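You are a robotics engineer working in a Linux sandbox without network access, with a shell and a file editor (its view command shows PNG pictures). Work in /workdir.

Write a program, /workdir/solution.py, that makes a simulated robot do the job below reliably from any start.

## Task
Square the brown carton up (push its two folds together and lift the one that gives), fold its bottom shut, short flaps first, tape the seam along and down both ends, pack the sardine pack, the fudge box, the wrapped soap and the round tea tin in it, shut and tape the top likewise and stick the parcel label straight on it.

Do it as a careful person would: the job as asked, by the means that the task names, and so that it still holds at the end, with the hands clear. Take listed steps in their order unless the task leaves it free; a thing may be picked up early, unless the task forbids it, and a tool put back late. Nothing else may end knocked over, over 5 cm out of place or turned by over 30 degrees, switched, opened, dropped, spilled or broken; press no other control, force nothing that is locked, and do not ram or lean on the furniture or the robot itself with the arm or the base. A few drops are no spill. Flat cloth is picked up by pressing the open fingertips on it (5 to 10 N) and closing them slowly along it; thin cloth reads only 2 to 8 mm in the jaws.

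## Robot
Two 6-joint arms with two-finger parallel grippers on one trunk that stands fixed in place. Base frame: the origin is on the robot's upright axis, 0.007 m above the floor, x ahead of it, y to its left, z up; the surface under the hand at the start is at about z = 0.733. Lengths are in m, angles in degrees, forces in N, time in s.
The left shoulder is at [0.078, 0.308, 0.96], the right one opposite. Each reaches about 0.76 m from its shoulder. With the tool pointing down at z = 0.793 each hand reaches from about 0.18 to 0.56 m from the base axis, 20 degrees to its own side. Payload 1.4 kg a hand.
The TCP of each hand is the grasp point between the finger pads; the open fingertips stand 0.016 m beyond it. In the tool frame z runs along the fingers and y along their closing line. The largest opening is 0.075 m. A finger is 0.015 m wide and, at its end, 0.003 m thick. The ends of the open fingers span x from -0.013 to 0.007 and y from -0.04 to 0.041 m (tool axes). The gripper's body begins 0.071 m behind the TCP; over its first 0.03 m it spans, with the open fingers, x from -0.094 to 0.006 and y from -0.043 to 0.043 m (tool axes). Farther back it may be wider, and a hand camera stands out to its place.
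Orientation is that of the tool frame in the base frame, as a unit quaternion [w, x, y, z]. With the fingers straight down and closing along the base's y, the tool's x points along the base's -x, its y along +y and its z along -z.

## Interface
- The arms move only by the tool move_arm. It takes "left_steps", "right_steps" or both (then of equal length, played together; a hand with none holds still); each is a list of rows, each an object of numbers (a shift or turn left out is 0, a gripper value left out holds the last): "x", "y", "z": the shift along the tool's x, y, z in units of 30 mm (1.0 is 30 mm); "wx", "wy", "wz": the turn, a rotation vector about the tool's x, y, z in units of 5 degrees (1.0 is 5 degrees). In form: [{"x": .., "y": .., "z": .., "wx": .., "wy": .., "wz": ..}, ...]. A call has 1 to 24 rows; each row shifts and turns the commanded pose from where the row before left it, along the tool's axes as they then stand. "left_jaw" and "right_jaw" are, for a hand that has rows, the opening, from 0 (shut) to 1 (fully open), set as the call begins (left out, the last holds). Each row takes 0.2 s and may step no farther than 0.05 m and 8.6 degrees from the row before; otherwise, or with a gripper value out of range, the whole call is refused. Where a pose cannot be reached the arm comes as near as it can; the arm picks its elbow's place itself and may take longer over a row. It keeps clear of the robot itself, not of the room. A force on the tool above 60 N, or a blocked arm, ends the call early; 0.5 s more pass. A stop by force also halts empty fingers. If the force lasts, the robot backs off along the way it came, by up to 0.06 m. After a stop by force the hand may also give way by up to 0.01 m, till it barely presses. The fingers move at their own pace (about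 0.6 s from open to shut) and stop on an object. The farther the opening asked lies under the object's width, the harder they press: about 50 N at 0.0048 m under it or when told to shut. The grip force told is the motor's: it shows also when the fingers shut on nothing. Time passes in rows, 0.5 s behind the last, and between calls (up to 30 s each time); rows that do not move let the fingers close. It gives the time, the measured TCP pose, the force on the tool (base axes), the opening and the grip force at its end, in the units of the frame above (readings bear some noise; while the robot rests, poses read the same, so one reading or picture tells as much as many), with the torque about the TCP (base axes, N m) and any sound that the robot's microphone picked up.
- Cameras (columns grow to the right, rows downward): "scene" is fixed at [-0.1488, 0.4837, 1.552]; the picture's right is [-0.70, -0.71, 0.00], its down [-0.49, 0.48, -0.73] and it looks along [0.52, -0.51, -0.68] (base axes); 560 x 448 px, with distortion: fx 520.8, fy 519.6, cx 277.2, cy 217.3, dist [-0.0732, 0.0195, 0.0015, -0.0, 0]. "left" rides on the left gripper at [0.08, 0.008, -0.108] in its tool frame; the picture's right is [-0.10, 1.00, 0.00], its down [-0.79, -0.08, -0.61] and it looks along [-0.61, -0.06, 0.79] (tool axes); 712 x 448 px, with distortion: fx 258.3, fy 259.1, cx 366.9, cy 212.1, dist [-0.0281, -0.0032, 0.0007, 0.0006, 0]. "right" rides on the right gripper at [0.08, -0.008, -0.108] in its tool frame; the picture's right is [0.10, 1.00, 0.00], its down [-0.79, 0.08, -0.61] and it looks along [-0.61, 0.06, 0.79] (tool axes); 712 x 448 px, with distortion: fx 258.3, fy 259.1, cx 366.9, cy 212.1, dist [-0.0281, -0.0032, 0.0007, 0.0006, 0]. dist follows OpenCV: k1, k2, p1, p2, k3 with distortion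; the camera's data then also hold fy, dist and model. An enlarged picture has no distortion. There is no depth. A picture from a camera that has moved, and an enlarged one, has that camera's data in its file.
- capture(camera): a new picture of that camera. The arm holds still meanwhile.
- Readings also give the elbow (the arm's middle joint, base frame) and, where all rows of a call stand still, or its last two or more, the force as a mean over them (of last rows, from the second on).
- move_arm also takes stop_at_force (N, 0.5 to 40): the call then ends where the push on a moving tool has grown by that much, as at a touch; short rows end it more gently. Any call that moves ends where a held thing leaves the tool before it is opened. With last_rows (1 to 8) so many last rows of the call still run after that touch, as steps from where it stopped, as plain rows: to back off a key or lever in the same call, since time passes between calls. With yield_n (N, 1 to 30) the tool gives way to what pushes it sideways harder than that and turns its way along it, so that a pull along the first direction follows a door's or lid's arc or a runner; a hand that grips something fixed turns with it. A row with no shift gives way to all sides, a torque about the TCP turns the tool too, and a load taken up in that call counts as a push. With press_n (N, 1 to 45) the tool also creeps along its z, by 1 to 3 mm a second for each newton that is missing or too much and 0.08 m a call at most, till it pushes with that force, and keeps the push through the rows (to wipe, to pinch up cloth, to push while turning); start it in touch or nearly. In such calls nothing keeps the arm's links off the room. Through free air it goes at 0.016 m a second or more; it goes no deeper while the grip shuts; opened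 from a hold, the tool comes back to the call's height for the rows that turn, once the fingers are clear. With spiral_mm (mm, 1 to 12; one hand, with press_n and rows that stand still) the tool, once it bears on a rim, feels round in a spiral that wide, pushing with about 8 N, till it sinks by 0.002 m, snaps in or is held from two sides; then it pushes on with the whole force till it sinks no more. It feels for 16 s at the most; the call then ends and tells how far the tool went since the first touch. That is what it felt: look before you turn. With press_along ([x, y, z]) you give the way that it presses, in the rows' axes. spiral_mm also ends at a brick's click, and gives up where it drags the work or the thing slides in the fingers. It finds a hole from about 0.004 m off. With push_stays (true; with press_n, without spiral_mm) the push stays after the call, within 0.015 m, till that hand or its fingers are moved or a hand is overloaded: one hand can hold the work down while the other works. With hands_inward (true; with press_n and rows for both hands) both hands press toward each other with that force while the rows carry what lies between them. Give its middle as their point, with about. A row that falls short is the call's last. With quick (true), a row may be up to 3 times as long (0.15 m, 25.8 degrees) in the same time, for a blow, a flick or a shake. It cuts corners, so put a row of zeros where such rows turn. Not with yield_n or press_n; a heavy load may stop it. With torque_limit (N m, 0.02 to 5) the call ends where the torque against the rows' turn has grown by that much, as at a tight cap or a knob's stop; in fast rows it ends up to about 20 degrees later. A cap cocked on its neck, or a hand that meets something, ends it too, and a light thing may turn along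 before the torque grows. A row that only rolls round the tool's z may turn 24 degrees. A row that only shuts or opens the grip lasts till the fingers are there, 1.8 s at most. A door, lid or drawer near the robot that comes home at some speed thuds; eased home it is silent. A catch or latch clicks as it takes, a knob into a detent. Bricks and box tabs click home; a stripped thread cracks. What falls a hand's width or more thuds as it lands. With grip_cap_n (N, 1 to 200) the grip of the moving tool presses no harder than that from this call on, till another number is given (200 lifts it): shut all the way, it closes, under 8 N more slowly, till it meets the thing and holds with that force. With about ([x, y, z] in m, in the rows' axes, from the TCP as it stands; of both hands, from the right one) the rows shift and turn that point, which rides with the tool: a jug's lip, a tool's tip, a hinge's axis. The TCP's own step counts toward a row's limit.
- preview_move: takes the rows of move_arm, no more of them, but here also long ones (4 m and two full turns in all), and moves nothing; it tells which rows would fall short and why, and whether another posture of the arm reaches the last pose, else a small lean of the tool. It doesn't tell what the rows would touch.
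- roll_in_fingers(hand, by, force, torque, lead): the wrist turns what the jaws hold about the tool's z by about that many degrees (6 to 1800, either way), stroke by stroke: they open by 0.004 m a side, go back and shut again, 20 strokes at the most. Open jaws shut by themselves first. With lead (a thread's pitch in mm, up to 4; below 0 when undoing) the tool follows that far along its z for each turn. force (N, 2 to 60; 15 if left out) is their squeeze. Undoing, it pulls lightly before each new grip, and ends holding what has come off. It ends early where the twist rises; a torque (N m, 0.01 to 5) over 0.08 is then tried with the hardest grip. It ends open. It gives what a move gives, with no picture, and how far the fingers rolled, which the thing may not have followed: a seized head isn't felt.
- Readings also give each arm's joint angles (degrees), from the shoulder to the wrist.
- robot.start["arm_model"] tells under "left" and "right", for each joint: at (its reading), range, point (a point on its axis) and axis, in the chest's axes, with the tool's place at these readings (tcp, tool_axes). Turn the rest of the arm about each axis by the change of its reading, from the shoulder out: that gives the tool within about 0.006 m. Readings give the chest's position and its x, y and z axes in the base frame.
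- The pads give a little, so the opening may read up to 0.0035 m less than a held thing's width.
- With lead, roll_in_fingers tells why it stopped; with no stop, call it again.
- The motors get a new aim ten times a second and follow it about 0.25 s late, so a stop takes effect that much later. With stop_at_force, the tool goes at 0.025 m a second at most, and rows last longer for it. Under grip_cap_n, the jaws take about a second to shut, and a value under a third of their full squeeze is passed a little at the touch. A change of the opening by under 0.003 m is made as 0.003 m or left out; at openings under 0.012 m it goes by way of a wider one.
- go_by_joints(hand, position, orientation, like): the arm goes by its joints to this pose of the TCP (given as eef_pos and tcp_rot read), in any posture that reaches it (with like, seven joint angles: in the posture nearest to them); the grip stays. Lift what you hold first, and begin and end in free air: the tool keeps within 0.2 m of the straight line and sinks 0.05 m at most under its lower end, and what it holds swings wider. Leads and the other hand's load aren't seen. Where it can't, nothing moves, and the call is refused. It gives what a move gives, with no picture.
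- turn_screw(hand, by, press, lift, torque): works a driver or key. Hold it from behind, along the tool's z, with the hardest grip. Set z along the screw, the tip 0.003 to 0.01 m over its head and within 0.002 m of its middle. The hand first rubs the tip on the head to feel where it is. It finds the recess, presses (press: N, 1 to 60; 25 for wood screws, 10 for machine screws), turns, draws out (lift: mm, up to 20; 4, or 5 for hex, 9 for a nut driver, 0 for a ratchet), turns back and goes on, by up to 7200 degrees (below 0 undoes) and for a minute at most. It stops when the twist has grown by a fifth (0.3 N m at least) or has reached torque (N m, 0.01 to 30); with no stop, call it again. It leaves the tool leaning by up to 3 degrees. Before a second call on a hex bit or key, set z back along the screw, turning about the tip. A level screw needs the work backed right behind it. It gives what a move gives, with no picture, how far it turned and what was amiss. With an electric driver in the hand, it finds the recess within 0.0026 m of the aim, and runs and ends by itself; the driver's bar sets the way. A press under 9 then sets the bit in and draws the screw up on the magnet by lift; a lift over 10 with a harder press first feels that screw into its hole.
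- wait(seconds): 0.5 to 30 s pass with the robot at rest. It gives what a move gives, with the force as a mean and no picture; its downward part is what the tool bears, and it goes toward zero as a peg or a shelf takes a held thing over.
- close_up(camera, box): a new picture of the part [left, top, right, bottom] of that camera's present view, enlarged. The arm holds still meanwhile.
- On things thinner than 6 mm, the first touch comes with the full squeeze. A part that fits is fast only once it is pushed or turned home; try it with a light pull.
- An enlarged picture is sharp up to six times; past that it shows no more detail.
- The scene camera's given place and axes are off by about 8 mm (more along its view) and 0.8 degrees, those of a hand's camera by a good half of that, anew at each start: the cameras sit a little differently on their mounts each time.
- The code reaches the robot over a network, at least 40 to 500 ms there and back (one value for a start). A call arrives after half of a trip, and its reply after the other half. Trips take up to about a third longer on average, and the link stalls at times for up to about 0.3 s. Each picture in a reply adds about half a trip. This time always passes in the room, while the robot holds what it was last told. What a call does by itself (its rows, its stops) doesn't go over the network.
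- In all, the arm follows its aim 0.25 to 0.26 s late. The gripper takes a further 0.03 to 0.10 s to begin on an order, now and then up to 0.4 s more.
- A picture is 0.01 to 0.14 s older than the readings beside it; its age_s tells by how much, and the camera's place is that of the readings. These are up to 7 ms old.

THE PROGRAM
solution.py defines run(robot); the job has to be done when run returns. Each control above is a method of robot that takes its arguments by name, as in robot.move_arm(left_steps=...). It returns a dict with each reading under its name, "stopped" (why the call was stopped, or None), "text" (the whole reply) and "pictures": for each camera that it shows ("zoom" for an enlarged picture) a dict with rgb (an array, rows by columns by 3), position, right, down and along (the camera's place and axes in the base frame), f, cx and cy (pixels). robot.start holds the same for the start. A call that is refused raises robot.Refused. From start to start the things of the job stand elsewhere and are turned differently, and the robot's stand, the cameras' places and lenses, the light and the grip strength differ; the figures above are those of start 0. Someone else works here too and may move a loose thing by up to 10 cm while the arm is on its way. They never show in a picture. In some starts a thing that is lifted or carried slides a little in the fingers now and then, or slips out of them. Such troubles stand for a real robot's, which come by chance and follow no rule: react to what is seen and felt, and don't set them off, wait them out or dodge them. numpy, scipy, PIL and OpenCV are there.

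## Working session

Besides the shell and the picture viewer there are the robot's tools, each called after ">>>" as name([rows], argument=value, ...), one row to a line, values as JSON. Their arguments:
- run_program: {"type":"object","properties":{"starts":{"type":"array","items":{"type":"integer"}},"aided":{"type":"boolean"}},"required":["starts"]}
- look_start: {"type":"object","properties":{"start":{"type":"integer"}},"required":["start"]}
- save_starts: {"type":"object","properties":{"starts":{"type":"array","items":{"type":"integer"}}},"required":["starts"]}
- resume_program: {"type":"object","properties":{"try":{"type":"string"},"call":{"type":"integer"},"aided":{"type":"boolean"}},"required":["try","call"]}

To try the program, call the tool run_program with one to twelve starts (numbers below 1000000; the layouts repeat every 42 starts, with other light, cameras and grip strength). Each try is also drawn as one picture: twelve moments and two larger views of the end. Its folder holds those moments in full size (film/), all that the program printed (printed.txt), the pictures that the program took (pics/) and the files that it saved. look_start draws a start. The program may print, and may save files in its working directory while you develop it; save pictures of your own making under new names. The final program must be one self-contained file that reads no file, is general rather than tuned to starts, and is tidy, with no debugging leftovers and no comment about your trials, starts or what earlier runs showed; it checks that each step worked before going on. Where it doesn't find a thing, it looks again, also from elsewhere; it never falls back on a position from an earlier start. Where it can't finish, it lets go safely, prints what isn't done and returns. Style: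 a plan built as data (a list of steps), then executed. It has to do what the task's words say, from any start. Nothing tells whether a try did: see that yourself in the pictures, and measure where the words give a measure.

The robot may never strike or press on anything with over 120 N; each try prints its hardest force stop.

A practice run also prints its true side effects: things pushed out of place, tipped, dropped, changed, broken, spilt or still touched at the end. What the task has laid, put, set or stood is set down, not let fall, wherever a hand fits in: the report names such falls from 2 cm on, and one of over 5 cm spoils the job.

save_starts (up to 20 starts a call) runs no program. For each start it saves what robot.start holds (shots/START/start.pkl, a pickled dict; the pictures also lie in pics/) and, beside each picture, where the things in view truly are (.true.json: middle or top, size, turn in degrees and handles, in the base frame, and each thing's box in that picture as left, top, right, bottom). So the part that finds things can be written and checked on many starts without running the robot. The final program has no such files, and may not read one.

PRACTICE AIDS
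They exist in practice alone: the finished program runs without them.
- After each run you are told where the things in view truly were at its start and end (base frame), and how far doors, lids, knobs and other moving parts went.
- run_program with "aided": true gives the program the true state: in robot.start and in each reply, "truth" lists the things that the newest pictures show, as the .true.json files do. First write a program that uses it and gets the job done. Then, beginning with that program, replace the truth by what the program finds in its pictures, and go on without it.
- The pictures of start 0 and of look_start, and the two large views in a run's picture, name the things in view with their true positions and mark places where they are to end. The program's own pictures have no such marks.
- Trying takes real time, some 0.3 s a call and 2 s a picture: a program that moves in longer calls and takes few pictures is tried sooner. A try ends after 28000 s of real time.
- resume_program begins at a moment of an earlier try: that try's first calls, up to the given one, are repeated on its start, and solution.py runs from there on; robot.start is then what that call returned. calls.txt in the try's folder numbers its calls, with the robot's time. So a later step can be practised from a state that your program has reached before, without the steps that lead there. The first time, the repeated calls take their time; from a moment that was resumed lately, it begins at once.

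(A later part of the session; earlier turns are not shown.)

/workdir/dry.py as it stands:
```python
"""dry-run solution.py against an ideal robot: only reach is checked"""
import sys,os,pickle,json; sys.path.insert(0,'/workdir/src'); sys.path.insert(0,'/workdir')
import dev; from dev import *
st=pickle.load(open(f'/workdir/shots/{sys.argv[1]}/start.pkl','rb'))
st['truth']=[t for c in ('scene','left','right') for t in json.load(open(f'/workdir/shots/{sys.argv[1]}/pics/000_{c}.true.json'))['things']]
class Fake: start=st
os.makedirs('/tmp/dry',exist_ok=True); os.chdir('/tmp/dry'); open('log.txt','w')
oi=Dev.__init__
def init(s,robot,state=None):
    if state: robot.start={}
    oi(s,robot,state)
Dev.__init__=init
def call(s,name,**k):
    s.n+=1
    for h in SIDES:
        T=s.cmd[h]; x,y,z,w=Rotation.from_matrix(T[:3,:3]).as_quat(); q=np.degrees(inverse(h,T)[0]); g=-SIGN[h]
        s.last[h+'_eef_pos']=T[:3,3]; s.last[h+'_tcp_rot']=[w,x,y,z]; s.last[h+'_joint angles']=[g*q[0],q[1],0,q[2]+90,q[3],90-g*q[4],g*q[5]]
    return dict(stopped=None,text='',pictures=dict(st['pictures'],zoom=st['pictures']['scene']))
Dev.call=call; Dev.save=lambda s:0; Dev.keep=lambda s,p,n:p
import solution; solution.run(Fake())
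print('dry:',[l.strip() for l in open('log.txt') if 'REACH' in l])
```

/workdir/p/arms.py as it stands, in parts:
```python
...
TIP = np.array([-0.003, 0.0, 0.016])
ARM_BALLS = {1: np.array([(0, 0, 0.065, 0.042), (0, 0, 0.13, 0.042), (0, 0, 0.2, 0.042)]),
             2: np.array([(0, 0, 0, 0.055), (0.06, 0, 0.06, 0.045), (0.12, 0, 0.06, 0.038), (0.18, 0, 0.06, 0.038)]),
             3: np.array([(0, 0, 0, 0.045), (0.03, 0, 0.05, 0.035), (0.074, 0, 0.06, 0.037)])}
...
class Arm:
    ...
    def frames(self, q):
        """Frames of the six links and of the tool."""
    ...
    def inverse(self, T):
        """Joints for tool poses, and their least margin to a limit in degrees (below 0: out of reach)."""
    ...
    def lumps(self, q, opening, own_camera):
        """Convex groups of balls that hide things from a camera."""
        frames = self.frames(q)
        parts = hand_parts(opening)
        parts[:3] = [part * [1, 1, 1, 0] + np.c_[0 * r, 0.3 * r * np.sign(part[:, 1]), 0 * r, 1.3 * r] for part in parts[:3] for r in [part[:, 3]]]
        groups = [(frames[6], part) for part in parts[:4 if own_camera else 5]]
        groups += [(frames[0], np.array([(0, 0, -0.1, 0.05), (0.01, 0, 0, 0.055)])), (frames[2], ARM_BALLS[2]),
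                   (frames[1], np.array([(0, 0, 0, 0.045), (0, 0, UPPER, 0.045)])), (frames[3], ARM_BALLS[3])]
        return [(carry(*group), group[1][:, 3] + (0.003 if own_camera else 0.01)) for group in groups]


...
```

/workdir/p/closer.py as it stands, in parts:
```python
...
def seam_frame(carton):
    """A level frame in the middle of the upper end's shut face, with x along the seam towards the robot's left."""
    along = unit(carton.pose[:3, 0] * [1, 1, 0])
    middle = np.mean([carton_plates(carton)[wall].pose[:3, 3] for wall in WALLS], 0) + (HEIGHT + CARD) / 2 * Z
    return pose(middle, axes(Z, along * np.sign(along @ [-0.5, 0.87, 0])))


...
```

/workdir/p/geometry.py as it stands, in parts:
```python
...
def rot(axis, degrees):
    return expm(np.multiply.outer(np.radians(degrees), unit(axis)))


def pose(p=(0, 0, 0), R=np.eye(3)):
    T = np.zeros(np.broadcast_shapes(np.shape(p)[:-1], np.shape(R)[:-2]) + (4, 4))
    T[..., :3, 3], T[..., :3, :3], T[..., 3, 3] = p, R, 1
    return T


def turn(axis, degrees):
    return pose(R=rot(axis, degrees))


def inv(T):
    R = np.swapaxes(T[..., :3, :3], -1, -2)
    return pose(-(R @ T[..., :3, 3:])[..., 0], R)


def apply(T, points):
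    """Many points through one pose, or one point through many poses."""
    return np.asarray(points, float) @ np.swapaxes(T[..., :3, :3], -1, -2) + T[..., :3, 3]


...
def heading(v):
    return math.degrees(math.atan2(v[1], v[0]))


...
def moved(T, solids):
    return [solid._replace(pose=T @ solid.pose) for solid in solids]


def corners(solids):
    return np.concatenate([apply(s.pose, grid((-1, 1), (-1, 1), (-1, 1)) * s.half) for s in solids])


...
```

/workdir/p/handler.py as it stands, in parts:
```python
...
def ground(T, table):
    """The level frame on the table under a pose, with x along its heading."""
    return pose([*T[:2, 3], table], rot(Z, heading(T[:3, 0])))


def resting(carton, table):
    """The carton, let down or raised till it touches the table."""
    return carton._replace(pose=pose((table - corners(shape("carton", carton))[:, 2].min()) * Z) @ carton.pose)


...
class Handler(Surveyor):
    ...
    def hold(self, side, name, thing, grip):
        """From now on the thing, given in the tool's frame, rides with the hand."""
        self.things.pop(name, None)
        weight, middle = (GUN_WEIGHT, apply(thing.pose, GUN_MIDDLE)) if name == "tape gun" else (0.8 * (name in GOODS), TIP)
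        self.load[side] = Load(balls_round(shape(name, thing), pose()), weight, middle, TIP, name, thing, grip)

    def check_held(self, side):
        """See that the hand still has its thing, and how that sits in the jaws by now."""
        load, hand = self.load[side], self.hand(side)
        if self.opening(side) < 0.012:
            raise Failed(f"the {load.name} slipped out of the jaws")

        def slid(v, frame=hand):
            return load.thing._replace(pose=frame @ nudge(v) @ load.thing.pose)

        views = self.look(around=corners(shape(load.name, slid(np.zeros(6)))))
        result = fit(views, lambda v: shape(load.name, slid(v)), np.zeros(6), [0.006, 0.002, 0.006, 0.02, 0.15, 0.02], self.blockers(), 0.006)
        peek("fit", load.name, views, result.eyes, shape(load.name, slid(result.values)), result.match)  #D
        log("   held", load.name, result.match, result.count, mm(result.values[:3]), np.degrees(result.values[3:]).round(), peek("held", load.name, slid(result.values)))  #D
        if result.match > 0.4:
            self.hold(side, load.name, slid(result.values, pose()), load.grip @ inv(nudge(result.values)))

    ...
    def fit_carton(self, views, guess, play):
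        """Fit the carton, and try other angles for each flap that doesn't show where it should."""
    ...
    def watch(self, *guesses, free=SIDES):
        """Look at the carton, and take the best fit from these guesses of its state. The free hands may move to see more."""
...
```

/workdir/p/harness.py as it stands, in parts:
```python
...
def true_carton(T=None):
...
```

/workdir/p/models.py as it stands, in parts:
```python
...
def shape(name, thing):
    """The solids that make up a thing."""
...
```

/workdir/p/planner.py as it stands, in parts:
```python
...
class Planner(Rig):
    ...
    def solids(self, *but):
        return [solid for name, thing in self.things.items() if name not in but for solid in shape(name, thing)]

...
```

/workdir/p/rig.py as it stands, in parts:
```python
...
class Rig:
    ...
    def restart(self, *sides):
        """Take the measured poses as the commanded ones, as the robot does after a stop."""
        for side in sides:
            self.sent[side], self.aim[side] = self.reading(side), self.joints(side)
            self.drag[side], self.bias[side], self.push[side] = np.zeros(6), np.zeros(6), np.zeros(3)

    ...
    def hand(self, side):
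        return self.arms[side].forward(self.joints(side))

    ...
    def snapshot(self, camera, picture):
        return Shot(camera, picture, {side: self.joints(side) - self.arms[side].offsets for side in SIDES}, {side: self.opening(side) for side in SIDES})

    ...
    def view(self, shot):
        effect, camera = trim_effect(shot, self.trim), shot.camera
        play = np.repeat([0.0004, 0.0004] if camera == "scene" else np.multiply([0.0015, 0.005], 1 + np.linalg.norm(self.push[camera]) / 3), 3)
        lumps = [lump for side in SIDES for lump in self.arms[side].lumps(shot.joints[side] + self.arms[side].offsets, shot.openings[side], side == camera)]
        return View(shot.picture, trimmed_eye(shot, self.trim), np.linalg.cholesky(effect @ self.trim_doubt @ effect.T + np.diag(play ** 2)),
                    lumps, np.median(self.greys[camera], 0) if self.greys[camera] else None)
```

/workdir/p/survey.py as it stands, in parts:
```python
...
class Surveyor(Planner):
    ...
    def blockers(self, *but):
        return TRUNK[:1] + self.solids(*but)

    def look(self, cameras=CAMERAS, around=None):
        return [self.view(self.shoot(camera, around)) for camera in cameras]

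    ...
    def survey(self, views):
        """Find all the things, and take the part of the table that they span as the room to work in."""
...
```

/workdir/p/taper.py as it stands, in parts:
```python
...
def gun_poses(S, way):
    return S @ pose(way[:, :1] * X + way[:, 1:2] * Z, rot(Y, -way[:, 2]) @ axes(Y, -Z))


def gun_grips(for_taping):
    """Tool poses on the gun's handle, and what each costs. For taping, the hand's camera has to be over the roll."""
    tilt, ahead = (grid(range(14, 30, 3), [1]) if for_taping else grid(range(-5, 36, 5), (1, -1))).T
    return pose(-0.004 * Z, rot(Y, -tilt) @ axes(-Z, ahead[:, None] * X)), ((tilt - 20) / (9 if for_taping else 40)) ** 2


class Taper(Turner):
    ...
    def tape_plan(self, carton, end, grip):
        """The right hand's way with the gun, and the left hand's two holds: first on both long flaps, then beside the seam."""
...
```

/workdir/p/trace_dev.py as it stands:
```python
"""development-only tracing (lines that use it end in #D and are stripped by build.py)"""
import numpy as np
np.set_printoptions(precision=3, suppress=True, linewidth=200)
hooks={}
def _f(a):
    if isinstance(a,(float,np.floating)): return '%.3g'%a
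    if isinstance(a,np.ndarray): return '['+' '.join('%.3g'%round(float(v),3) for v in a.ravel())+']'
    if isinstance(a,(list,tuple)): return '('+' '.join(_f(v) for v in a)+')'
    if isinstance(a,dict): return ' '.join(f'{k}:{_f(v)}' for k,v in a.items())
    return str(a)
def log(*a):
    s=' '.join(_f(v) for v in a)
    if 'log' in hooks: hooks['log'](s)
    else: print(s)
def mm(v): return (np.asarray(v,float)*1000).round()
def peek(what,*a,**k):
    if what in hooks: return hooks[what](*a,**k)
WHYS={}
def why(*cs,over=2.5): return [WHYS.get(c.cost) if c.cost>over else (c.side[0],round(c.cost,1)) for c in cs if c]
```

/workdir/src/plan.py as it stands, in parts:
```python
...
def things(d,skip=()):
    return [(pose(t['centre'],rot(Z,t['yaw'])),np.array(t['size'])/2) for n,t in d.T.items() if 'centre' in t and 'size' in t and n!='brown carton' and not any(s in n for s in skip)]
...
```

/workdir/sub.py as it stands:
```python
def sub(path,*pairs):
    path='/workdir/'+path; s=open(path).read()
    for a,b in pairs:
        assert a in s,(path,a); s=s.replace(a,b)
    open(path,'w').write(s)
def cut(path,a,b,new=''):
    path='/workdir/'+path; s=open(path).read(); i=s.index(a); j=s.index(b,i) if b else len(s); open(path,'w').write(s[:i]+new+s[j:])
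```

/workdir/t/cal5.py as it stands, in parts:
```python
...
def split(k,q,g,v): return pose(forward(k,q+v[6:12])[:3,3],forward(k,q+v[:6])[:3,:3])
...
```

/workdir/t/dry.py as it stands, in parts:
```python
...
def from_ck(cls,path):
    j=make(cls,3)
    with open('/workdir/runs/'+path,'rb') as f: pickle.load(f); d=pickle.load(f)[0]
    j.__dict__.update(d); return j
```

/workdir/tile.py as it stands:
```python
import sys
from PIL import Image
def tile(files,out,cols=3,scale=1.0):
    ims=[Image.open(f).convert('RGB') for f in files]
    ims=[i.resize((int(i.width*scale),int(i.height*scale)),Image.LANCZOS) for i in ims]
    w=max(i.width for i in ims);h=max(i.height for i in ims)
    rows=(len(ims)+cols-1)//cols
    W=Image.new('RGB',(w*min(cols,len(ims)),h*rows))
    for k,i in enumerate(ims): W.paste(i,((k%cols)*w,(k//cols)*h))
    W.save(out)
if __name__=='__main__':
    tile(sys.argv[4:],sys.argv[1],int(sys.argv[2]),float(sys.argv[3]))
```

```bash
cd /workdir && PYTHONPATH=. python3 - <<'E'
from sub import *
sub('p/arms.py',("(0.12, 0, 0.06, 0.038), (0.18, 0, 0.06, 0.038)]),","(0.12, 0, 0.06, 0.038), (0.18, 0, 0.06, 0.038), (0.02, 0, 0.045, 0.08)]),"),
 ("(frames[2], ARM_BALLS[2]),","(frames[2], ARM_BALLS[2][:4]),"))
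E
cd t; cat > tp10.py <<'E'
from dry import *
from job import *
import sys,trace_dev
from multiprocessing import Pool
trace_dev.hooks['log']=lambda s:None
def one(a):
    run,yaw=a
    j=from_ck(Job,run); j.fake_width=.022
    grip=GUN_HOLD@gun_grips(True)[0][2]; j.hold('right','tape gun',Thing(inv(grip)),grip); j.reply['right_grip_width']=.022
    j.things={k:v for k,v in j.things.items() if k=='carton'}
    end='top' if j.packed else 'bottom'; c=j.carton; out=[f'{run} yaw {yaw}']
    for x in (.37,.39,.41,.43,.45):
        row=[]
        for y in (-.17,-.195,-.22,-.245):
            B=pose([x,y,c.pose[2,3]],rot(Z,yaw-heading(c.pose[:3,0]))@c.pose[:3,:3])
            w,f,s=j.tape_plan(c._replace(pose=B),end,grip)
            ql=j.arms['left'].inverse(s.poses[1])[0]; F=j.arms['left'].frames(ql)[2]; S=seam_frame(c._replace(pose=B))
            d=min(np.linalg.norm(apply(inv(F)@G,HANDLE+np.outer([-.0635,-.03,0],X))-[.02,0,.04],axis=1).min() for G in gun_poses(S,TAPE_WAY)[10:])
            row.append('%4.1f %3.1f %3.1f d%3d s%+3d'%(w.cost,f.cost,s.cost,d*1000,1000*apply(inv(S),apply(s.poses[1],TIP))[0]))
        out.append(f'{x} '+' | '.join(row))
    return '\n'.join(out)
with Pool(6) as P: print('\n'.join(P.map(one,[(r,y) for r in ('086_start4/ck0478.pkl','086_start0/ck0914.pkl') for y in (120,125,130)])))
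E
OPENBLAS_NUM_THREADS=1 python3 tp10.py
```

```text
086_start4/ck0478.pkl yaw 120
0.37  0.0 0.1 5.4 d110 s +0 |  0.0 0.2 4.3 d114 s+29 |  0.0 0.2 2.7 d121 s+29 |  0.0 0.3 2.3 d128 s+29
0.39  0.0 0.1 7.5 d103 s+29 |  0.0 0.2 4.9 d109 s+29 |  0.0 0.3 3.2 d116 s+29 |  0.0 0.3 2.7 d123 s+29
0.41  0.0 0.2 8.1 d 98 s+29 |  0.0 0.2 5.1 d112 s+59 |  0.0 0.3 4.2 d119 s+59 |  0.0 0.5 3.4 d118 s+29
0.43  0.0 0.2 7.8 d100 s+59 |  0.0 0.3 5.1 d114 s+59 |  0.0 0.3 4.5 d122 s+59 |  0.0 0.6 4.2 d117 s+29
0.45  0.0 0.3 7.4 d101 s+59 |  0.0 0.3 6.1 d109 s+59 |  0.0 0.5 5.0 d118 s+59 |  0.2 0.9 4.5 d127 s+59
086_start4/ck0478.pkl yaw 125
0.37  0.0 0.1 1.5 d121 s +0 |  0.0 0.2 1.7 d122 s +0 |  0.0 0.2 1.2 d125 s +0 |  0.0 0.3 1.1 d135 s +0
0.39  0.0 0.1 2.6 d115 s-29 |  0.0 0.2 2.3 d128 s+29 |  0.0 0.3 1.9 d125 s +0 |  0.0 0.3 1.6 d128 s +0
0.41  0.0 0.2 4.0 d116 s+29 |  0.0 0.2 2.6 d123 s+29 |  0.0 0.3 2.2 d130 s+29 |  0.2 0.5 2.2 d137 s+29
0.43  0.0 0.2 4.5 d111 s+29 |  0.0 0.3 2.9 d118 s+29 |  0.1 0.3 2.4 d125 s+29 |  0.7 0.6 2.3 d133 s+29
0.45  0.0 0.2 4.5 d124 s+59 |  0.1 0.3 3.9 d113 s+29 |  0.6 0.5 3.0 d121 s+29 | 11.8 0.9 2.4 d129 s+29
086_start4/ck0478.pkl yaw 130
0.37  1.1 0.1 0.6 d134 s-29 |  1.1 0.2 0.6 d129 s-29 |  0.4 0.2 0.6 d134 s-29 |  0.6 0.3 0.8 d144 s-29
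0.39  0.0 0.1 0.7 d126 s-29 |  0.0 0.2 0.9 d129 s-29 |  0.1 0.3 0.9 d128 s-29 |  0.7 0.4 0.8 d137 s-29
0.41  0.0 0.2 1.1 d126 s-29 |  0.0 0.2 1.1 d130 s +0 |  0.4 0.3 1.0 d126 s +0 |  1.5 0.5 0.9 d134 s +0
0.43  0.0 0.2 1.8 d120 s +0 |  0.4 0.3 1.5 d131 s +0 |  1.3 0.4 1.3 d131 s +0 | 18.0 0.6 1.2 d137 s +0
0.45  0.5 0.2 2.6 d123 s+29 |  1.3 0.3 2.1 d125 s+29 | 17.0 0.5 2.0 d131 s +0 | 26.1 0.9 1.4 d132 s +0
086_start0/ck0914.pkl yaw 120
0.37  4.5 0.0 2.6 d115 s +0 |  1.0 0.0 2.7 d120 s+29 |  0.3 0.1 2.6 d124 s+29 |  0.3 0.1 2.3 d119 s +0
0.39  2.6 0.0 4.3 d102 s+29 |  0.4 0.1 4.0 d103 s+29 |  0.1 0.1 3.6 d111 s+29 |  0.1 0.1 3.2 d117 s+29
0.41  1.2 0.0 5.8 d 94 s+29 |  0.1 0.1 5.3 d102 s+29 |  0.1 0.1 3.9 d119 s+59 |  0.1 0.2 3.6 d123 s+59
0.43  0.3 0.1 7.9 d 87 s+29 |  0.0 0.1 5.4 d108 s+59 |  0.0 0.1 4.5 d117 s+59 |  0.0 0.2 4.1 d124 s+59
0.45  0.0 0.1 8.1 d 99 s+59 |  0.0 0.1 6.3 d106 s+59 |  0.0 0.2 5.5 d117 s+59 |  0.0 0.3 4.6 d125 s+59
086_start0/ck0914.pkl yaw 125
0.37  2.8 0.0 0.8 d128 s +0 |  2.8 0.0 0.8 d133 s +0 |  2.8 0.1 0.6 d125 s-29 |  2.3 0.1 0.8 d133 s-29
0.39  1.0 0.0 1.3 d120 s +0 |  0.1 0.1 1.3 d126 s +0 |  0.1 0.1 1.4 d122 s +0 |  0.1 0.1 1.0 d131 s +0
0.41  0.4 0.0 2.6 d115 s-29 |  0.0 0.1 2.1 d119 s +0 |  0.0 0.1 2.0 d121 s +0 |  0.1 0.2 1.8 d124 s +0
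0.43  0.1 0.1 3.7 d110 s+29 |  0.0 0.1 2.7 d114 s+29 |  0.0 0.1 2.7 d119 s+29 |  0.0 0.2 2.4 d128 s+29
0.45  0.0 0.1 5.0 d105 s+29 |  0.0 0.1 3.7 d110 s+29 |  0.0 0.2 3.2 d115 s+29 |  0.0 0.3 2.7 d122 s+29
086_start0/ck0914.pkl yaw 130
0.37  7.1 0.0 0.5 d127 s-29 |  6.9 0.0 0.3 d131 s-29 |  7.0 0.1 0.3 d135 s-29 |  7.3 0.1 0.6 d146 s-29
0.39  1.7 0.0 0.6 d133 s-29 |  1.7 0.1 0.6 d138 s-29 |  1.0 0.1 0.6 d131 s-29 |  1.0 0.1 0.6 d136 s-29
0.41  0.0 0.0 0.6 d124 s-29 |  0.0 0.1 0.8 d131 s-29 |  0.0 0.1 0.8 d127 s +0 |  0.3 0.2 0.9 d128 s-29
0.43  0.0 0.1 1.0 d125 s-29 |  0.0 0.1 1.0 d128 s +0 |  0.0 0.1 1.2 d131 s +0 |  0.2 0.2 1.0 d128 s +0
0.45  0.0 0.1 1.7 d120 s +0 |  0.0 0.1 1.4 d126 s +0 |  0.0 0.2 1.7 d128 s +0 |  0.2 0.3 1.2 d134 s +0
```

```bash
cd /workdir && sed -n 1,60p p/survey.py; sed -n 82,115p p/models.py; sed -n 95,200p p/sight.py
```

```text
from planner import *

# ---------------------------------------------------------------- finding the things

BENCH = (0.12, 0.92, -0.95, 0.6)
SEEN = 0.3


class Surveyor(Planner):
    """Finds the things, and uses the flat carton to true up the arms and the cameras."""

    def __init__(self, robot):
        super().__init__(robot)
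        self.home, self.free = {}, None

    def blockers(self, *but):
        return TRUNK[:1] + self.solids(*but)

    def look(self, cameras=CAMERAS, around=None):
        return [self.view(self.shoot(camera, around)) for camera in cameras]

    def calibration_poses(self, side, middle, count):
        """Postures that see the flat carton and between them tell most about the arm's trim."""
        poses = viewpoints(side, middle, (0.3, 0.38, 0.46), (40, 52, 64, 78))
        Q, margin = self.arms[side].inverse(poses)
        Q = Q[(margin > 10) & (np.abs(Q[:, 4]) < 1.2) & (poses[:, 2, 3] > self.table + 0.16) & (poses[:, 0, 3] > 0.15)]
        Q = Q[self.cramp(side, Q, Stage(None, OPEN, self.solids(), other=self.joints(OTHER[side])), 0.05).max(-1) == 0]
        Q = Q[::len(Q) // 150 + 1]
        effects = np.array([trim_effect(Shot(side, None, {side: q}, None), self.trim) / np.repeat([0.002, 0.006], 3)[:, None] for q in Q])
        known, chosen = np.diag(TRIM_SPREAD ** -2), []
        for _ in range(count if len(Q) else 0):
            options = known + np.swapaxes(effects, 1, 2) @ effects
            n = np.argmax(np.linalg.slogdet(options)[1])
            known, effects[n] = options[n], 0
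            chosen.append(Q[n])
        return chosen

    def solve_trim(self, shots):
        """Set the trim, the flat carton's pose and the table's height so that the shots agree. Gives the share that do."""
        carton, first_table = self.things["carton"], self.table
        for spans in ((45, 20, 12, 6, 4), (12, 6, 4)):
            solids, measures = shape("carton", carton), []
            for shot in shots:
                view = self.view(shot)
                view.doubt = np.linalg.cholesky(view.doubt @ view.doubt.T + np.diag(np.repeat([0.008, 0.02], 3) ** 2))
                result = fit([view], lambda _: solids, [0], [1], self.blockers("carton"), spans=spans)
                peek("fit", "carton", [view], result.eyes, solids, result.match) if len(spans) == 3 else None  #D
                if result.match > 0.55 and result.count > 50:
                    firmness = result.grasp[0] + np.linalg.inv(view.doubt @ view.doubt.T)
                    measures.append((shot, inv(carton.pose) @ result.eyes[0], np.linalg.inv(firmness) + np.diag(np.repeat([0.001, 0.003], 3) ** 2)))
            if len(measures) < len(shots) / 2:
                return 0.0
            scales = [np.linalg.inv(np.linalg.cholesky(doubt)) for _, _, doubt in measures]

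            def placed(v):
                return pose(carton.pose[:3, 3] + v[-4:-1], rot(Z, v[-1]) @ carton.pose[:3, :3])

            def misses(v):
                rows = np.array([S @ offset(trimmed_eye(shot, v), placed(v) @ eye) for S, (shot, eye, _) in zip(scales, measures)])
                return np.r_[v[:-4] / TRIM_SPREAD, (rows / (1 + (rows ** 2).sum(1, keepdims=True) / 12) ** 0.35).ravel()]
Sighting = namedtuple("Sighting", "thing score spread fit")


def refit(name, views, thing, blockers=(), shift=0.015, twist=6.0, lift=0.001, tilt=0.2, form=None, **options):
    """Fit a thing to the views, starting from where it is thought to be."""
    def placed(v):
        return Thing(pose(thing.pose[:3, 3] + v[:3], expm(np.radians(v[3:6])) @ thing.pose[:3, :3]), v[6:])

    form = np.full(len(thing.form), 0.05) if form is None else form
    spacing = {"carton": 0.012, "leaflet": 0.025}.get(name, 0.006)
    result = fit(views, lambda v: shape(name, placed(v)), np.r_[np.zeros(6), thing.form],
                 np.r_[shift, shift, lift, tilt, tilt, twist, form], blockers, spacing, **options)
    found = placed(result.values)
    score = result.match * min(1, result.count / 30) * min(1, coverage(views, result.eyes, shape(name, found), blockers) / 0.7)
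    return Sighting(found, score, result.spread, result)


def search(name, views, ways, area, blockers=(), **options):
    """The best sighting of a thing anywhere in the area."""
    yaws = np.arange(0, 180, 15) if name in GOODS else np.arange(-50, 51, 10) if name == "feeder" else np.arange(0, 360, 10)
    found = []
    for rank, way in enumerate(ways):
        for place in likely_places(views, shape(name, way), area, yaws, 2 if rank else 4):
            seen = refit(name, views, way._replace(pose=place @ way.pose), blockers, **{"twist": 10, **options})
            found.append((seen.score - 0.08 * (rank > 0), seen))
    return max(found, key=lambda f: f[0])[1]


def search_leaflet(views, table, behind, blockers):
    """The best sighting of the leaflet's stand, which faces the robot from behind the given point."""
    way = stances("leaflet", table)[0].pose
    places = [pose([behind[0] + x, behind[1] + y, 0], rot(Z, yaw)) for x, y, yaw in grid((0.15, 0.23, 0.31, 0.39), (-0.1, 0, 0.1), (-16, 0, 16))]
    return max((refit("leaflet", views, Thing(place @ way), blockers, 0.05, 12, 0.004, spans=(45, 20, 10, 5)) for place in places),
               key=lambda seen: seen.score)
def sample(image, pixels):
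    """The image's values at a table of pixel places; 0 outside it."""
    return cv2.remap(image, np.clip(pixels, -9, 9999).astype(np.float32), None, cv2.INTER_LINEAR)


def outline(view, eye, solids, blockers, spacing):
    """Points on the solids' edges in sight: place, solid, outward way in the picture, and whether the rest lies behind."""
    found = []
    for n, solid in enumerate(solids):
        normals, ends, beside = PRISMS[solid.sides]
        facing = (normals @ (apply(inv(solid.pose), eye[:3, 3]) / solid.half) > 1)[beside].sum(1)
        sharp = (facing == 2) & (min(solid.half) > 0.004) & ((solid.sides == 4) | (beside[:, 1] >= solid.sides))
        pick = np.flatnonzero((facing == 1) | sharp)
        a, b = np.swapaxes(apply(solid.pose, ends[pick] * solid.half), 0, 1)
        counts = np.maximum(np.linalg.norm(b - a, axis=1) / spacing + 0.3, solid.sides > 4).astype(int)
        if solid.colour and counts.any():
            edge = np.repeat(np.arange(len(pick)), counts)
            along = np.concatenate([(np.arange(c) + 0.5) / max(c, 1) for c in counts])[:, None]
            found.append(np.c_[a[edge] + along * (b - a)[edge], unit(b - a)[edge], np.full(len(edge), n), sharp[pick][edge]])
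    found = np.concatenate(found + [np.zeros((0, 8))])
    points, owner, inner = found[:, :3], found[:, 6].astype(int), found[:, 7] > 0
    pixels = view.project(points, eye)
    way = unit(view.project(points + 1e-3 * found[:, 3:6], eye) - pixels)[:, ::-1] * [1, -1]
    middles = np.array([s.pose[:3, 3] for s in solids])[owner]
    way *= np.sign((way * (pixels - view.project(0.99 * points + 0.01 * middles, eye))).sum(1))[:, None]
    rays = points - eye[:3, 3]
    seen = (apply(inv(eye), points)[:, 2] > 0.05) & (cast(eye[:3, 3], unit(rays), solids + blockers)[0] > np.linalg.norm(rays, axis=1) - 0.0015)
    if len(points):
        seen &= sample(view.clear, pixels[:, None] + np.array([[-4], [0], [4]]) * way[:, None]).min(1) > 0.9
    points, owner, inner, pixels, way = (a[seen] for a in (points, owner, inner, pixels, way))
    step = way * np.maximum(1.5, view.focal[0] * 0.003 / np.linalg.norm(points - eye[:3, 3], axis=1))[:, None]
    beyond = view.rays(pixels + step, eye)
    depth, normal = cast(eye[:3, 3], beyond, [s for s in solids if s.colour])
    alike = (normal * cast(eye[:3, 3], view.rays(pixels - step, eye), solids)[1]).sum(1) > 0.93
    flush = alike & (np.abs(((eye[:3, 3] + depth[:, None] * beyond - points) * normal).sum(1)) < 0.002)
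    return points[~flush], owner[~flush], way[~flush], (inner | (depth < 10))[~flush]


def edges_near(view, pixels, way, inner, colours, span):
    """The four likeliest edges across each point: how many pixels off they lie, and how likely they are."""
    steps = np.arange(-span - 4, span + 5)
    line = pixels[:, None] + steps[:, None] * way[:, None]
    side = (way[:, ::-1] * [1, -1])[:, None]
    gx, gy = (sum(sample(g, line + k * side) for k in (-2.5, 0, 2.5)) / 3 for g in view.slopes)
    across = np.linalg.norm(gx * way[:, None, :1] + gy * way[:, None, 1:], axis=2)
    along = np.linalg.norm(gx * side[..., :1] + gy * side[..., 1:], axis=2)
    share = np.zeros_like(across)
    for colour in set(colours):
        share[colours == colour] = sample(view.share(colour), line[colours == colour])
    inside, outside = np.maximum(share[:, :-8], share[:, 2:-6]), np.minimum(share[:, 8:], share[:, 6:-2])
    before, at, after = across[:, 3:-5], across[:, 4:-4], across[:, 5:-3]
    crisp = np.maximum(at - 1.5 * along[:, 4:-4] - 0.004, 0)
    weight = crisp / (crisp + 0.012) * ((at > before) & (at >= after)) * sample(view.clear, line[:, 4:-4])
    weight *= np.where(inner[:, None], 0.7 * np.maximum(inside, outside) * (0.5 + 0.5 * np.minimum(inside, outside)),
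                       (0.1 + 0.9 * inside) * (1 - 0.6 * outside))
    place = steps[4:-4] + np.clip(0.5 * (after - before) / np.maximum(2 * at - before - after, 1e-6), -0.5, 0.5)
    best = np.argsort(-weight * (1 - 0.3 * np.abs(steps[4:-4]) / span), axis=1)[:, :4]
    return np.take_along_axis(place, best, 1), np.take_along_axis(weight, best, 1)


Fit = namedtuple("Fit", "values spread match count eyes grasp proof")


def fit(views, build, guess, spread, blockers=(), spacing=0.012, spans=(30, 12, 6, 4)):
    """Set the values of a model, build(values) -> solids, so that its edges lie on those in the views.

    Gives the values, their spread, the share of the edge points that were found, their number,
    the cameras' poses as corrected, for each camera how firmly its picture fixes that pose,
    and for each solid by how much its edges that were found outweigh those that were not."""
    guess, spread, size = np.array(guess, float), np.array(spread, float), len(guess)
    z, chance = np.zeros(size + 6 * len(views)), np.random.default_rng(0)
    own = [slice(size + 6 * k, size + 6 * k + 6) for k in range(len(views))]
    for span in spans:
        values = guess + spread * z[:size]
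        solids = build(values)
        shapes = np.array([[s.pose[:3] * [*s.half, 1] for s in model]
                           for model in [solids] + [build(values + 0.01 * step) for step in np.diag(spread)]])
        back = np.linalg.inv(shapes[0, :, :, :3])
        rows = []
        for view, part in zip(views, own):
            eye = view.eye @ nudge(view.doubt @ z[part])
            points, owner, way, inner = outline(view, eye, solids, list(blockers), spacing)
            if len(points):
                pixels, J = view.project(points, eye), np.zeros((len(points), len(z)))
                local = np.c_[np.einsum("nij,nj->ni", back[owner], points - shapes[0, owner, :, 3]), np.ones(len(points))]
                J[:, :size] = 100 * ((view.project(np.einsum("pnij,nj->pni", shapes[1:, owner], local), eye) - pixels) * way).sum(2).T
                J[:, part] = np.transpose([100 * ((view.project(points, eye @ nudge(0.01 * v)) - pixels) * way).sum(1) for v in view.doubt.T])
                colours = np.array([s.colour or "" for s in solids])[owner]
                grain = np.hypot(0.7, 0.001 * view.focal[0] / apply(inv(eye), points)[:, 2])
                rows.append((J, *edges_near(view, pixels, way, inner, colours, int(span * max(1, np.median(grain)))), grain, inner, owner))
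        if not rows:
            return Fit(guess, spread, 0.0, 0, [view.eye for view in views], [np.zeros((6, 6))] * len(views), np.zeros(len(solids)))
        J, place, weight, grain, inner, owner = (np.concatenate(column) for column in zip(*rows))
        J, place = J / grain[:, None], place / grain[:, None]
        tries = 1 if span < 10 else 16
        steps = chance.normal(size=(tries, len(z))) * np.minimum(1, 0.3 * span / (np.abs(J).max(0) + 1e-9))
        steps[:2] = 0
        widest = span * np.resize([0.4, 0.15], tries)[:, None]
        for level in np.linspace(1, 0, 4 + span // 3):
            width = 1.2 * np.maximum(widest / 1.2, 1) ** level
            miss = place - (steps @ J.T)[..., None]
            belief = weight * np.exp(-0.5 * (miss / width[..., None]) ** 2)
            total = belief.sum(2) + 1e-9
            trust = 0.25 * total / (total + 0.15) / width ** 2
            H = (J.T * trust[:, None]) @ J + np.eye(len(z))
            pull = (trust * (belief * miss).sum(2) / total) @ J - z - steps
```

```bash
cd /workdir && python3 tile.py v/a.png 1 0.8 runs/086_start8/o726_*carton.jpg runs/086_start4/o609_*carton.jpg; ls t/
```

```text
D.sh
D5.sh
body.py
cal.pkl
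cal1.py
cal2.py
cal3.pkl
cal3.py
cal4.py
cal5.py
cal6.py
cal7.py
ck.py
col.py
common.py
crop.py
d1.py
d2.py
d3.py
d4.py
d5.py
dims.py
dry.py
fl9.py
fr.pkl
fr.py
lay.pkl
lf.py
map.py
map2.py
map3.py
map4.py
map5.py
mklay.py
ob.py
ob2.py
ob3.py
q1.py
q2.py
rd.py
s0.py
str.py
tp10.py
tp9.py
tv.py
x.py
```

View /workdir/v/a.png

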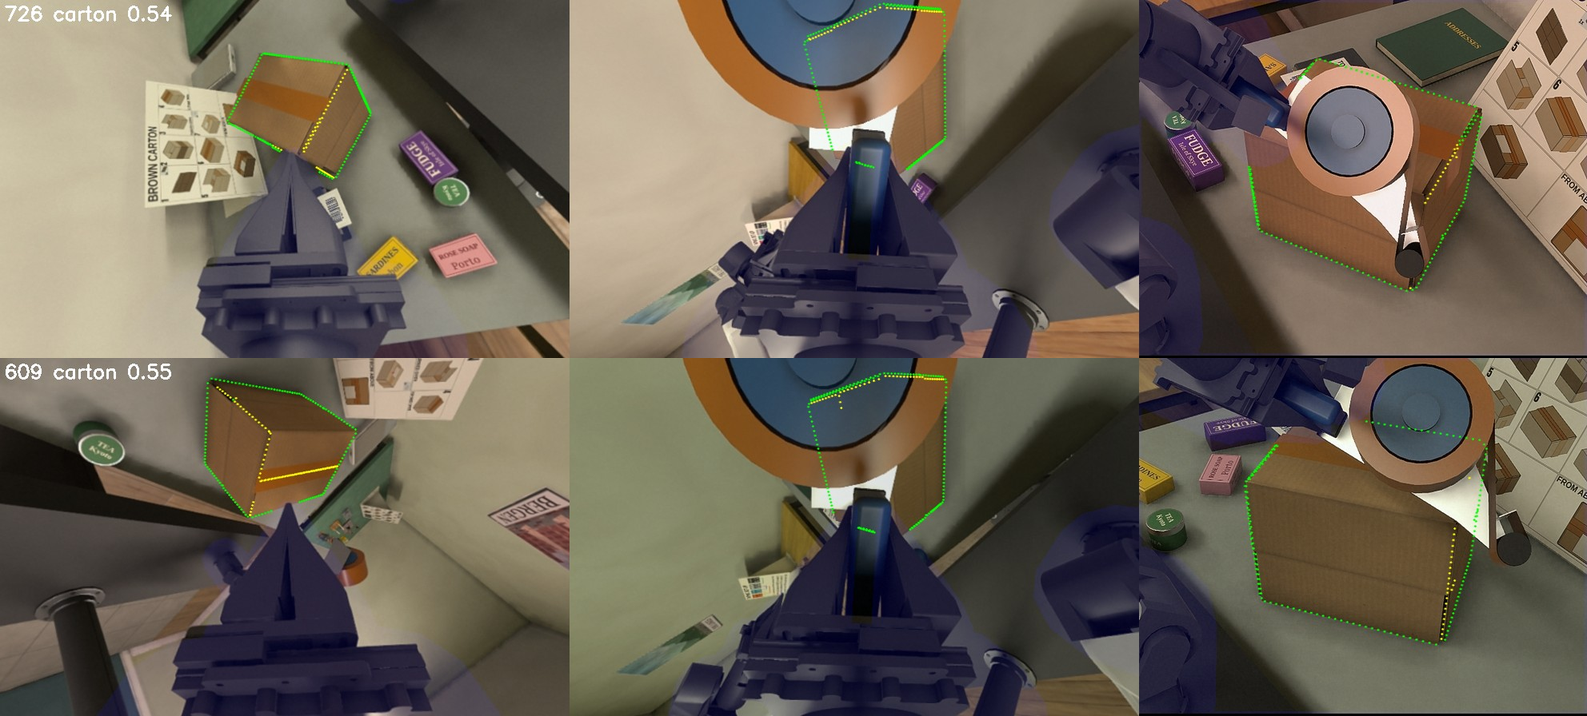

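```bash
cd /workdir && grep -n "blockers(" p/*.py | cut -c1-170; PYTHONPATH=. python3 - <<'E'
from sub import *
sub('p/survey.py',('''        return TRUNK[:1] + self.solids(*but)
''','''        """All that may hide something from a camera, besides the arms."""
        held = [moved(self.hand(side), shape(load.name, load.thing)) for side, load in self.load.items() if load.name not in (None, *but)]
        return sum(held, TRUNK[:1] + self.solids(*but))
'''))
sub('p/handler.py',("0.02, 0.15, 0.02], self.blockers(), 0.006)","0.02, 0.15, 0.02], self.blockers(load.name), 0.006)"))
E
cat >> t/dry.py <<'E'
def replay(cls,run,n,count=3):
    """A job in the state of the last checkpoint before call n, with the readings and the last pictures of call n; its real watch() is j.real_watch."""
    import harness,os,types
    ck=[f for f in sorted(glob.glob(f'/workdir/runs/{run}/ck*.pkl')) if int(f[-8:-4])<=n][-1]
    j=from_ck(cls,ck[14:]); shots=[]
    for k in range(n-count+1,n+1):
        d=pickle.load(open(f'/workdir/runs/{run}/shot{k:03d}.pkl','rb')); r=j.reply=d['last']; p=d['pic']
        cam=min(SIDES,key=lambda s:np.linalg.norm(np.array(r[s+'_eef_pos'])-p['position'])); cam=cam if np.linalg.norm(np.array(r[cam+'_eef_pos'])-p['position'])<.2 else 'scene'
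        shots.append(j.snapshot(cam,p))
    j.restart(*SIDES); harness.H.T=d['T']; harness.H.job=j; j.true=harness.true_carton()
    j.look=lambda *a,**k:[j.view(s) for s in shots]; j.real_watch=types.MethodType(cls.watch,j); return j
E
cd t; grep -B1 -h "STEP 11 " ../runs/08[46]_start*/log.txt | cut -c1-120; grep -l "STEP 11 " ../runs/08[46]_start*/log.txt; cat > fc1.py <<'E'
from dry import *
from job import *
import trace_dev; trace_dev.hooks['log']=lambda s:None
for a in sys.argv[1:]:
    run,n,g=a.split(','); j=replay(Job,run,int(n))
    if g=='g': grip=GUN_HOLD@gun_grips(True)[0][2]; j.hold('right','tape gun',Thing(inv(grip)),grip)
    j.shut={'bottom'}; c=j.things['carton']=j.true; views=j.look(); out=[]
    for roll in (0,90,180,270):
        guess=resting(c._replace(pose=ground(c.pose,0)@turn(X,roll)),j.table)
        mid=corners(shape('carton',guess)); m2=corners(shape('carton',c))
        guess=guess._replace(pose=pose((m2.max(0)+m2.min(0)-mid.max(0)-mid.min(0))/2*[1,1,0])@guess.pose)
        s=j.fit_carton(views,guess,np.r_[1,[4*2**c.pose[2,2]]*4,[.2]*4]); out.append('%d: %.2f (%d, %.0f)'%(roll,s.score,s.fit.count,s.fit.proof.sum()))
    print(a,round(c.pose[2,2]),out)
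E
python3 fc1.py 086_start8,726,g 086_start8,800,g 086_start4,609,g 086_start4,714,g $(grep "STEP 11 " ../runs/08[46]_start*/log.txt | sed 's/..\/runs\/\(.*\)\/log.txt:\([0-9]*\) .*/\1,\2,n/')
```

```text
p/handler.py:49:        thing, blockers = self.things[name], self.blockers(name)
p/handler.py:83:        result = fit(views, lambda v: shape(load.name, slid(v)), np.zeros(6), [0.006, 0.002, 0.006, 0.02, 0.15, 0.02], self.blockers(), 0.006)
p/handler.py:109:        options = dict(blockers=self.blockers("carton"), lift=0.002, tilt=1.0)
p/labeller.py:41:            result = fit(views, lambda v: shape("label", slid(v)), np.r_[np.zeros(6), label.form], [0.005, 0.005, 0.002, 0.02, 0.04, 0.12, 12], self.bloc
p/labeller.py:123:        seen = refit("label", views, wanted, self.blockers("carton", "label"), lift=0.002, tilt=1.0, form=[1])
p/survey.py:16:    def blockers(self, *but):
p/survey.py:46:                result = fit([view], lambda _: solids, [0], [1], self.blockers("carton"), spans=spans)
p/survey.py:85:        seen = search("carton", views, stances("carton", self.table), BENCH, self.blockers(), lift=0.008)
p/survey.py:90:        stand = search_leaflet(views, around[:, 2].min(), around.mean(0), self.blockers())
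p/survey.py:113:        self.things["leaflet"] = refit("leaflet", views, self.things["leaflet"], self.blockers("leaflet")).thing
p/survey.py:115:            seen = search(name, views[:3] + views[4:-1], stances(name, self.table), BENCH, self.blockers(name))
p/survey.py:116:            seen = refit(name, views, seen.thing, self.blockers(name), spans=(12, 6, 4))
p/survey.py:131:            seen = search(name, views, stances(name, self.table), BENCH, self.blockers(name))
675   seen carton 0.84/0.84 433 [355 -206 51] yaw 115 roll 0 pitch 0 c 87 top [2 1 -2 1] bot [90 90 90 90] ERR [0 -0 1] 
675 STEP 11 turn_over | sim 1101 wall 1956 cpu 171
--
665   seen carton 0.78/0.78 565 [405 -196 51] yaw 116 roll 0 pitch 0 c 88 top [0 2 -1 0] bot [90 90 90 90] ERR [0 -0 -1]
665 STEP 11 turn_over | sim 1056 wall 1930 cpu 191
--
615   seen carton 0.83/0.83 530 [392 -202 51] yaw 116 roll 0 pitch 0 c 90 top [-1 0 -3 0] bot [90 90 90 90] ERR [1 -2 1]
615 STEP 11 turn_over | sim 878 wall 1013 cpu 67
--
791   seen carton 0.84/0.84 544 [394 -220 51] yaw 114 roll 0 pitch 0 c 90 top [-0 1 -2 -0] bot [90 90 90 90] ERR [-2 0 0
791 STEP 11 turn_over | sim 1150 wall 1246 cpu 82
../runs/084_start3/log.txt
../runs/084_start6/log.txt
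../runs/086_start0/log.txt
../runs/086_start2/log.txt
086_start8,726,g -1 ['0: 0.64 (371, 85)', '90: 0.69 (336, 104)', '180: 0.72 (324, 109)', '270: 0.60 (317, 64)']
086_start8,800,g -1 ['0: 0.65 (324, 77)', '90: 0.65 (316, 83)', '180: 0.72 (286, 93)', '270: 0.62 (274, 62)']
086_start4,609,g -1 ['0: 0.72 (380, 105)', '90: 0.70 (343, 99)', '180: 0.77 (306, 108)', '270: 0.60 (323, 62)']
086_start4,714,g -1 ['0: 0.67 (400, 95)', '90: 0.69 (329, 103)', '180: 0.77 (337, 125)', '270: 0.57 (338, 55)']
084_start3,675,n 1 ['0: 0.84 (435, 156)', '90: 0.69 (332, 97)', '180: 0.76 (305, 111)', '270: 0.63 (344, 76)']
084_start6,665,n 1 ['0: 0.77 (555, 161)', '90: 0.62 (450, 93)', '180: 0.68 (466, 120)', '270: 0.57 (487, 82)']
086_start0,615,n 1 ['0: 0.83 (530, 186)', '90: 0.66 (362, 93)', '180: 0.70 (439, 122)', '270: 0.61 (408, 91)']
086_start2,791,n 1 ['0: 0.84 (544, 191)', '90: 0.67 (393, 109)', '180: 0.71 (469, 135)', '270: 0.65 (399, 100)']
```

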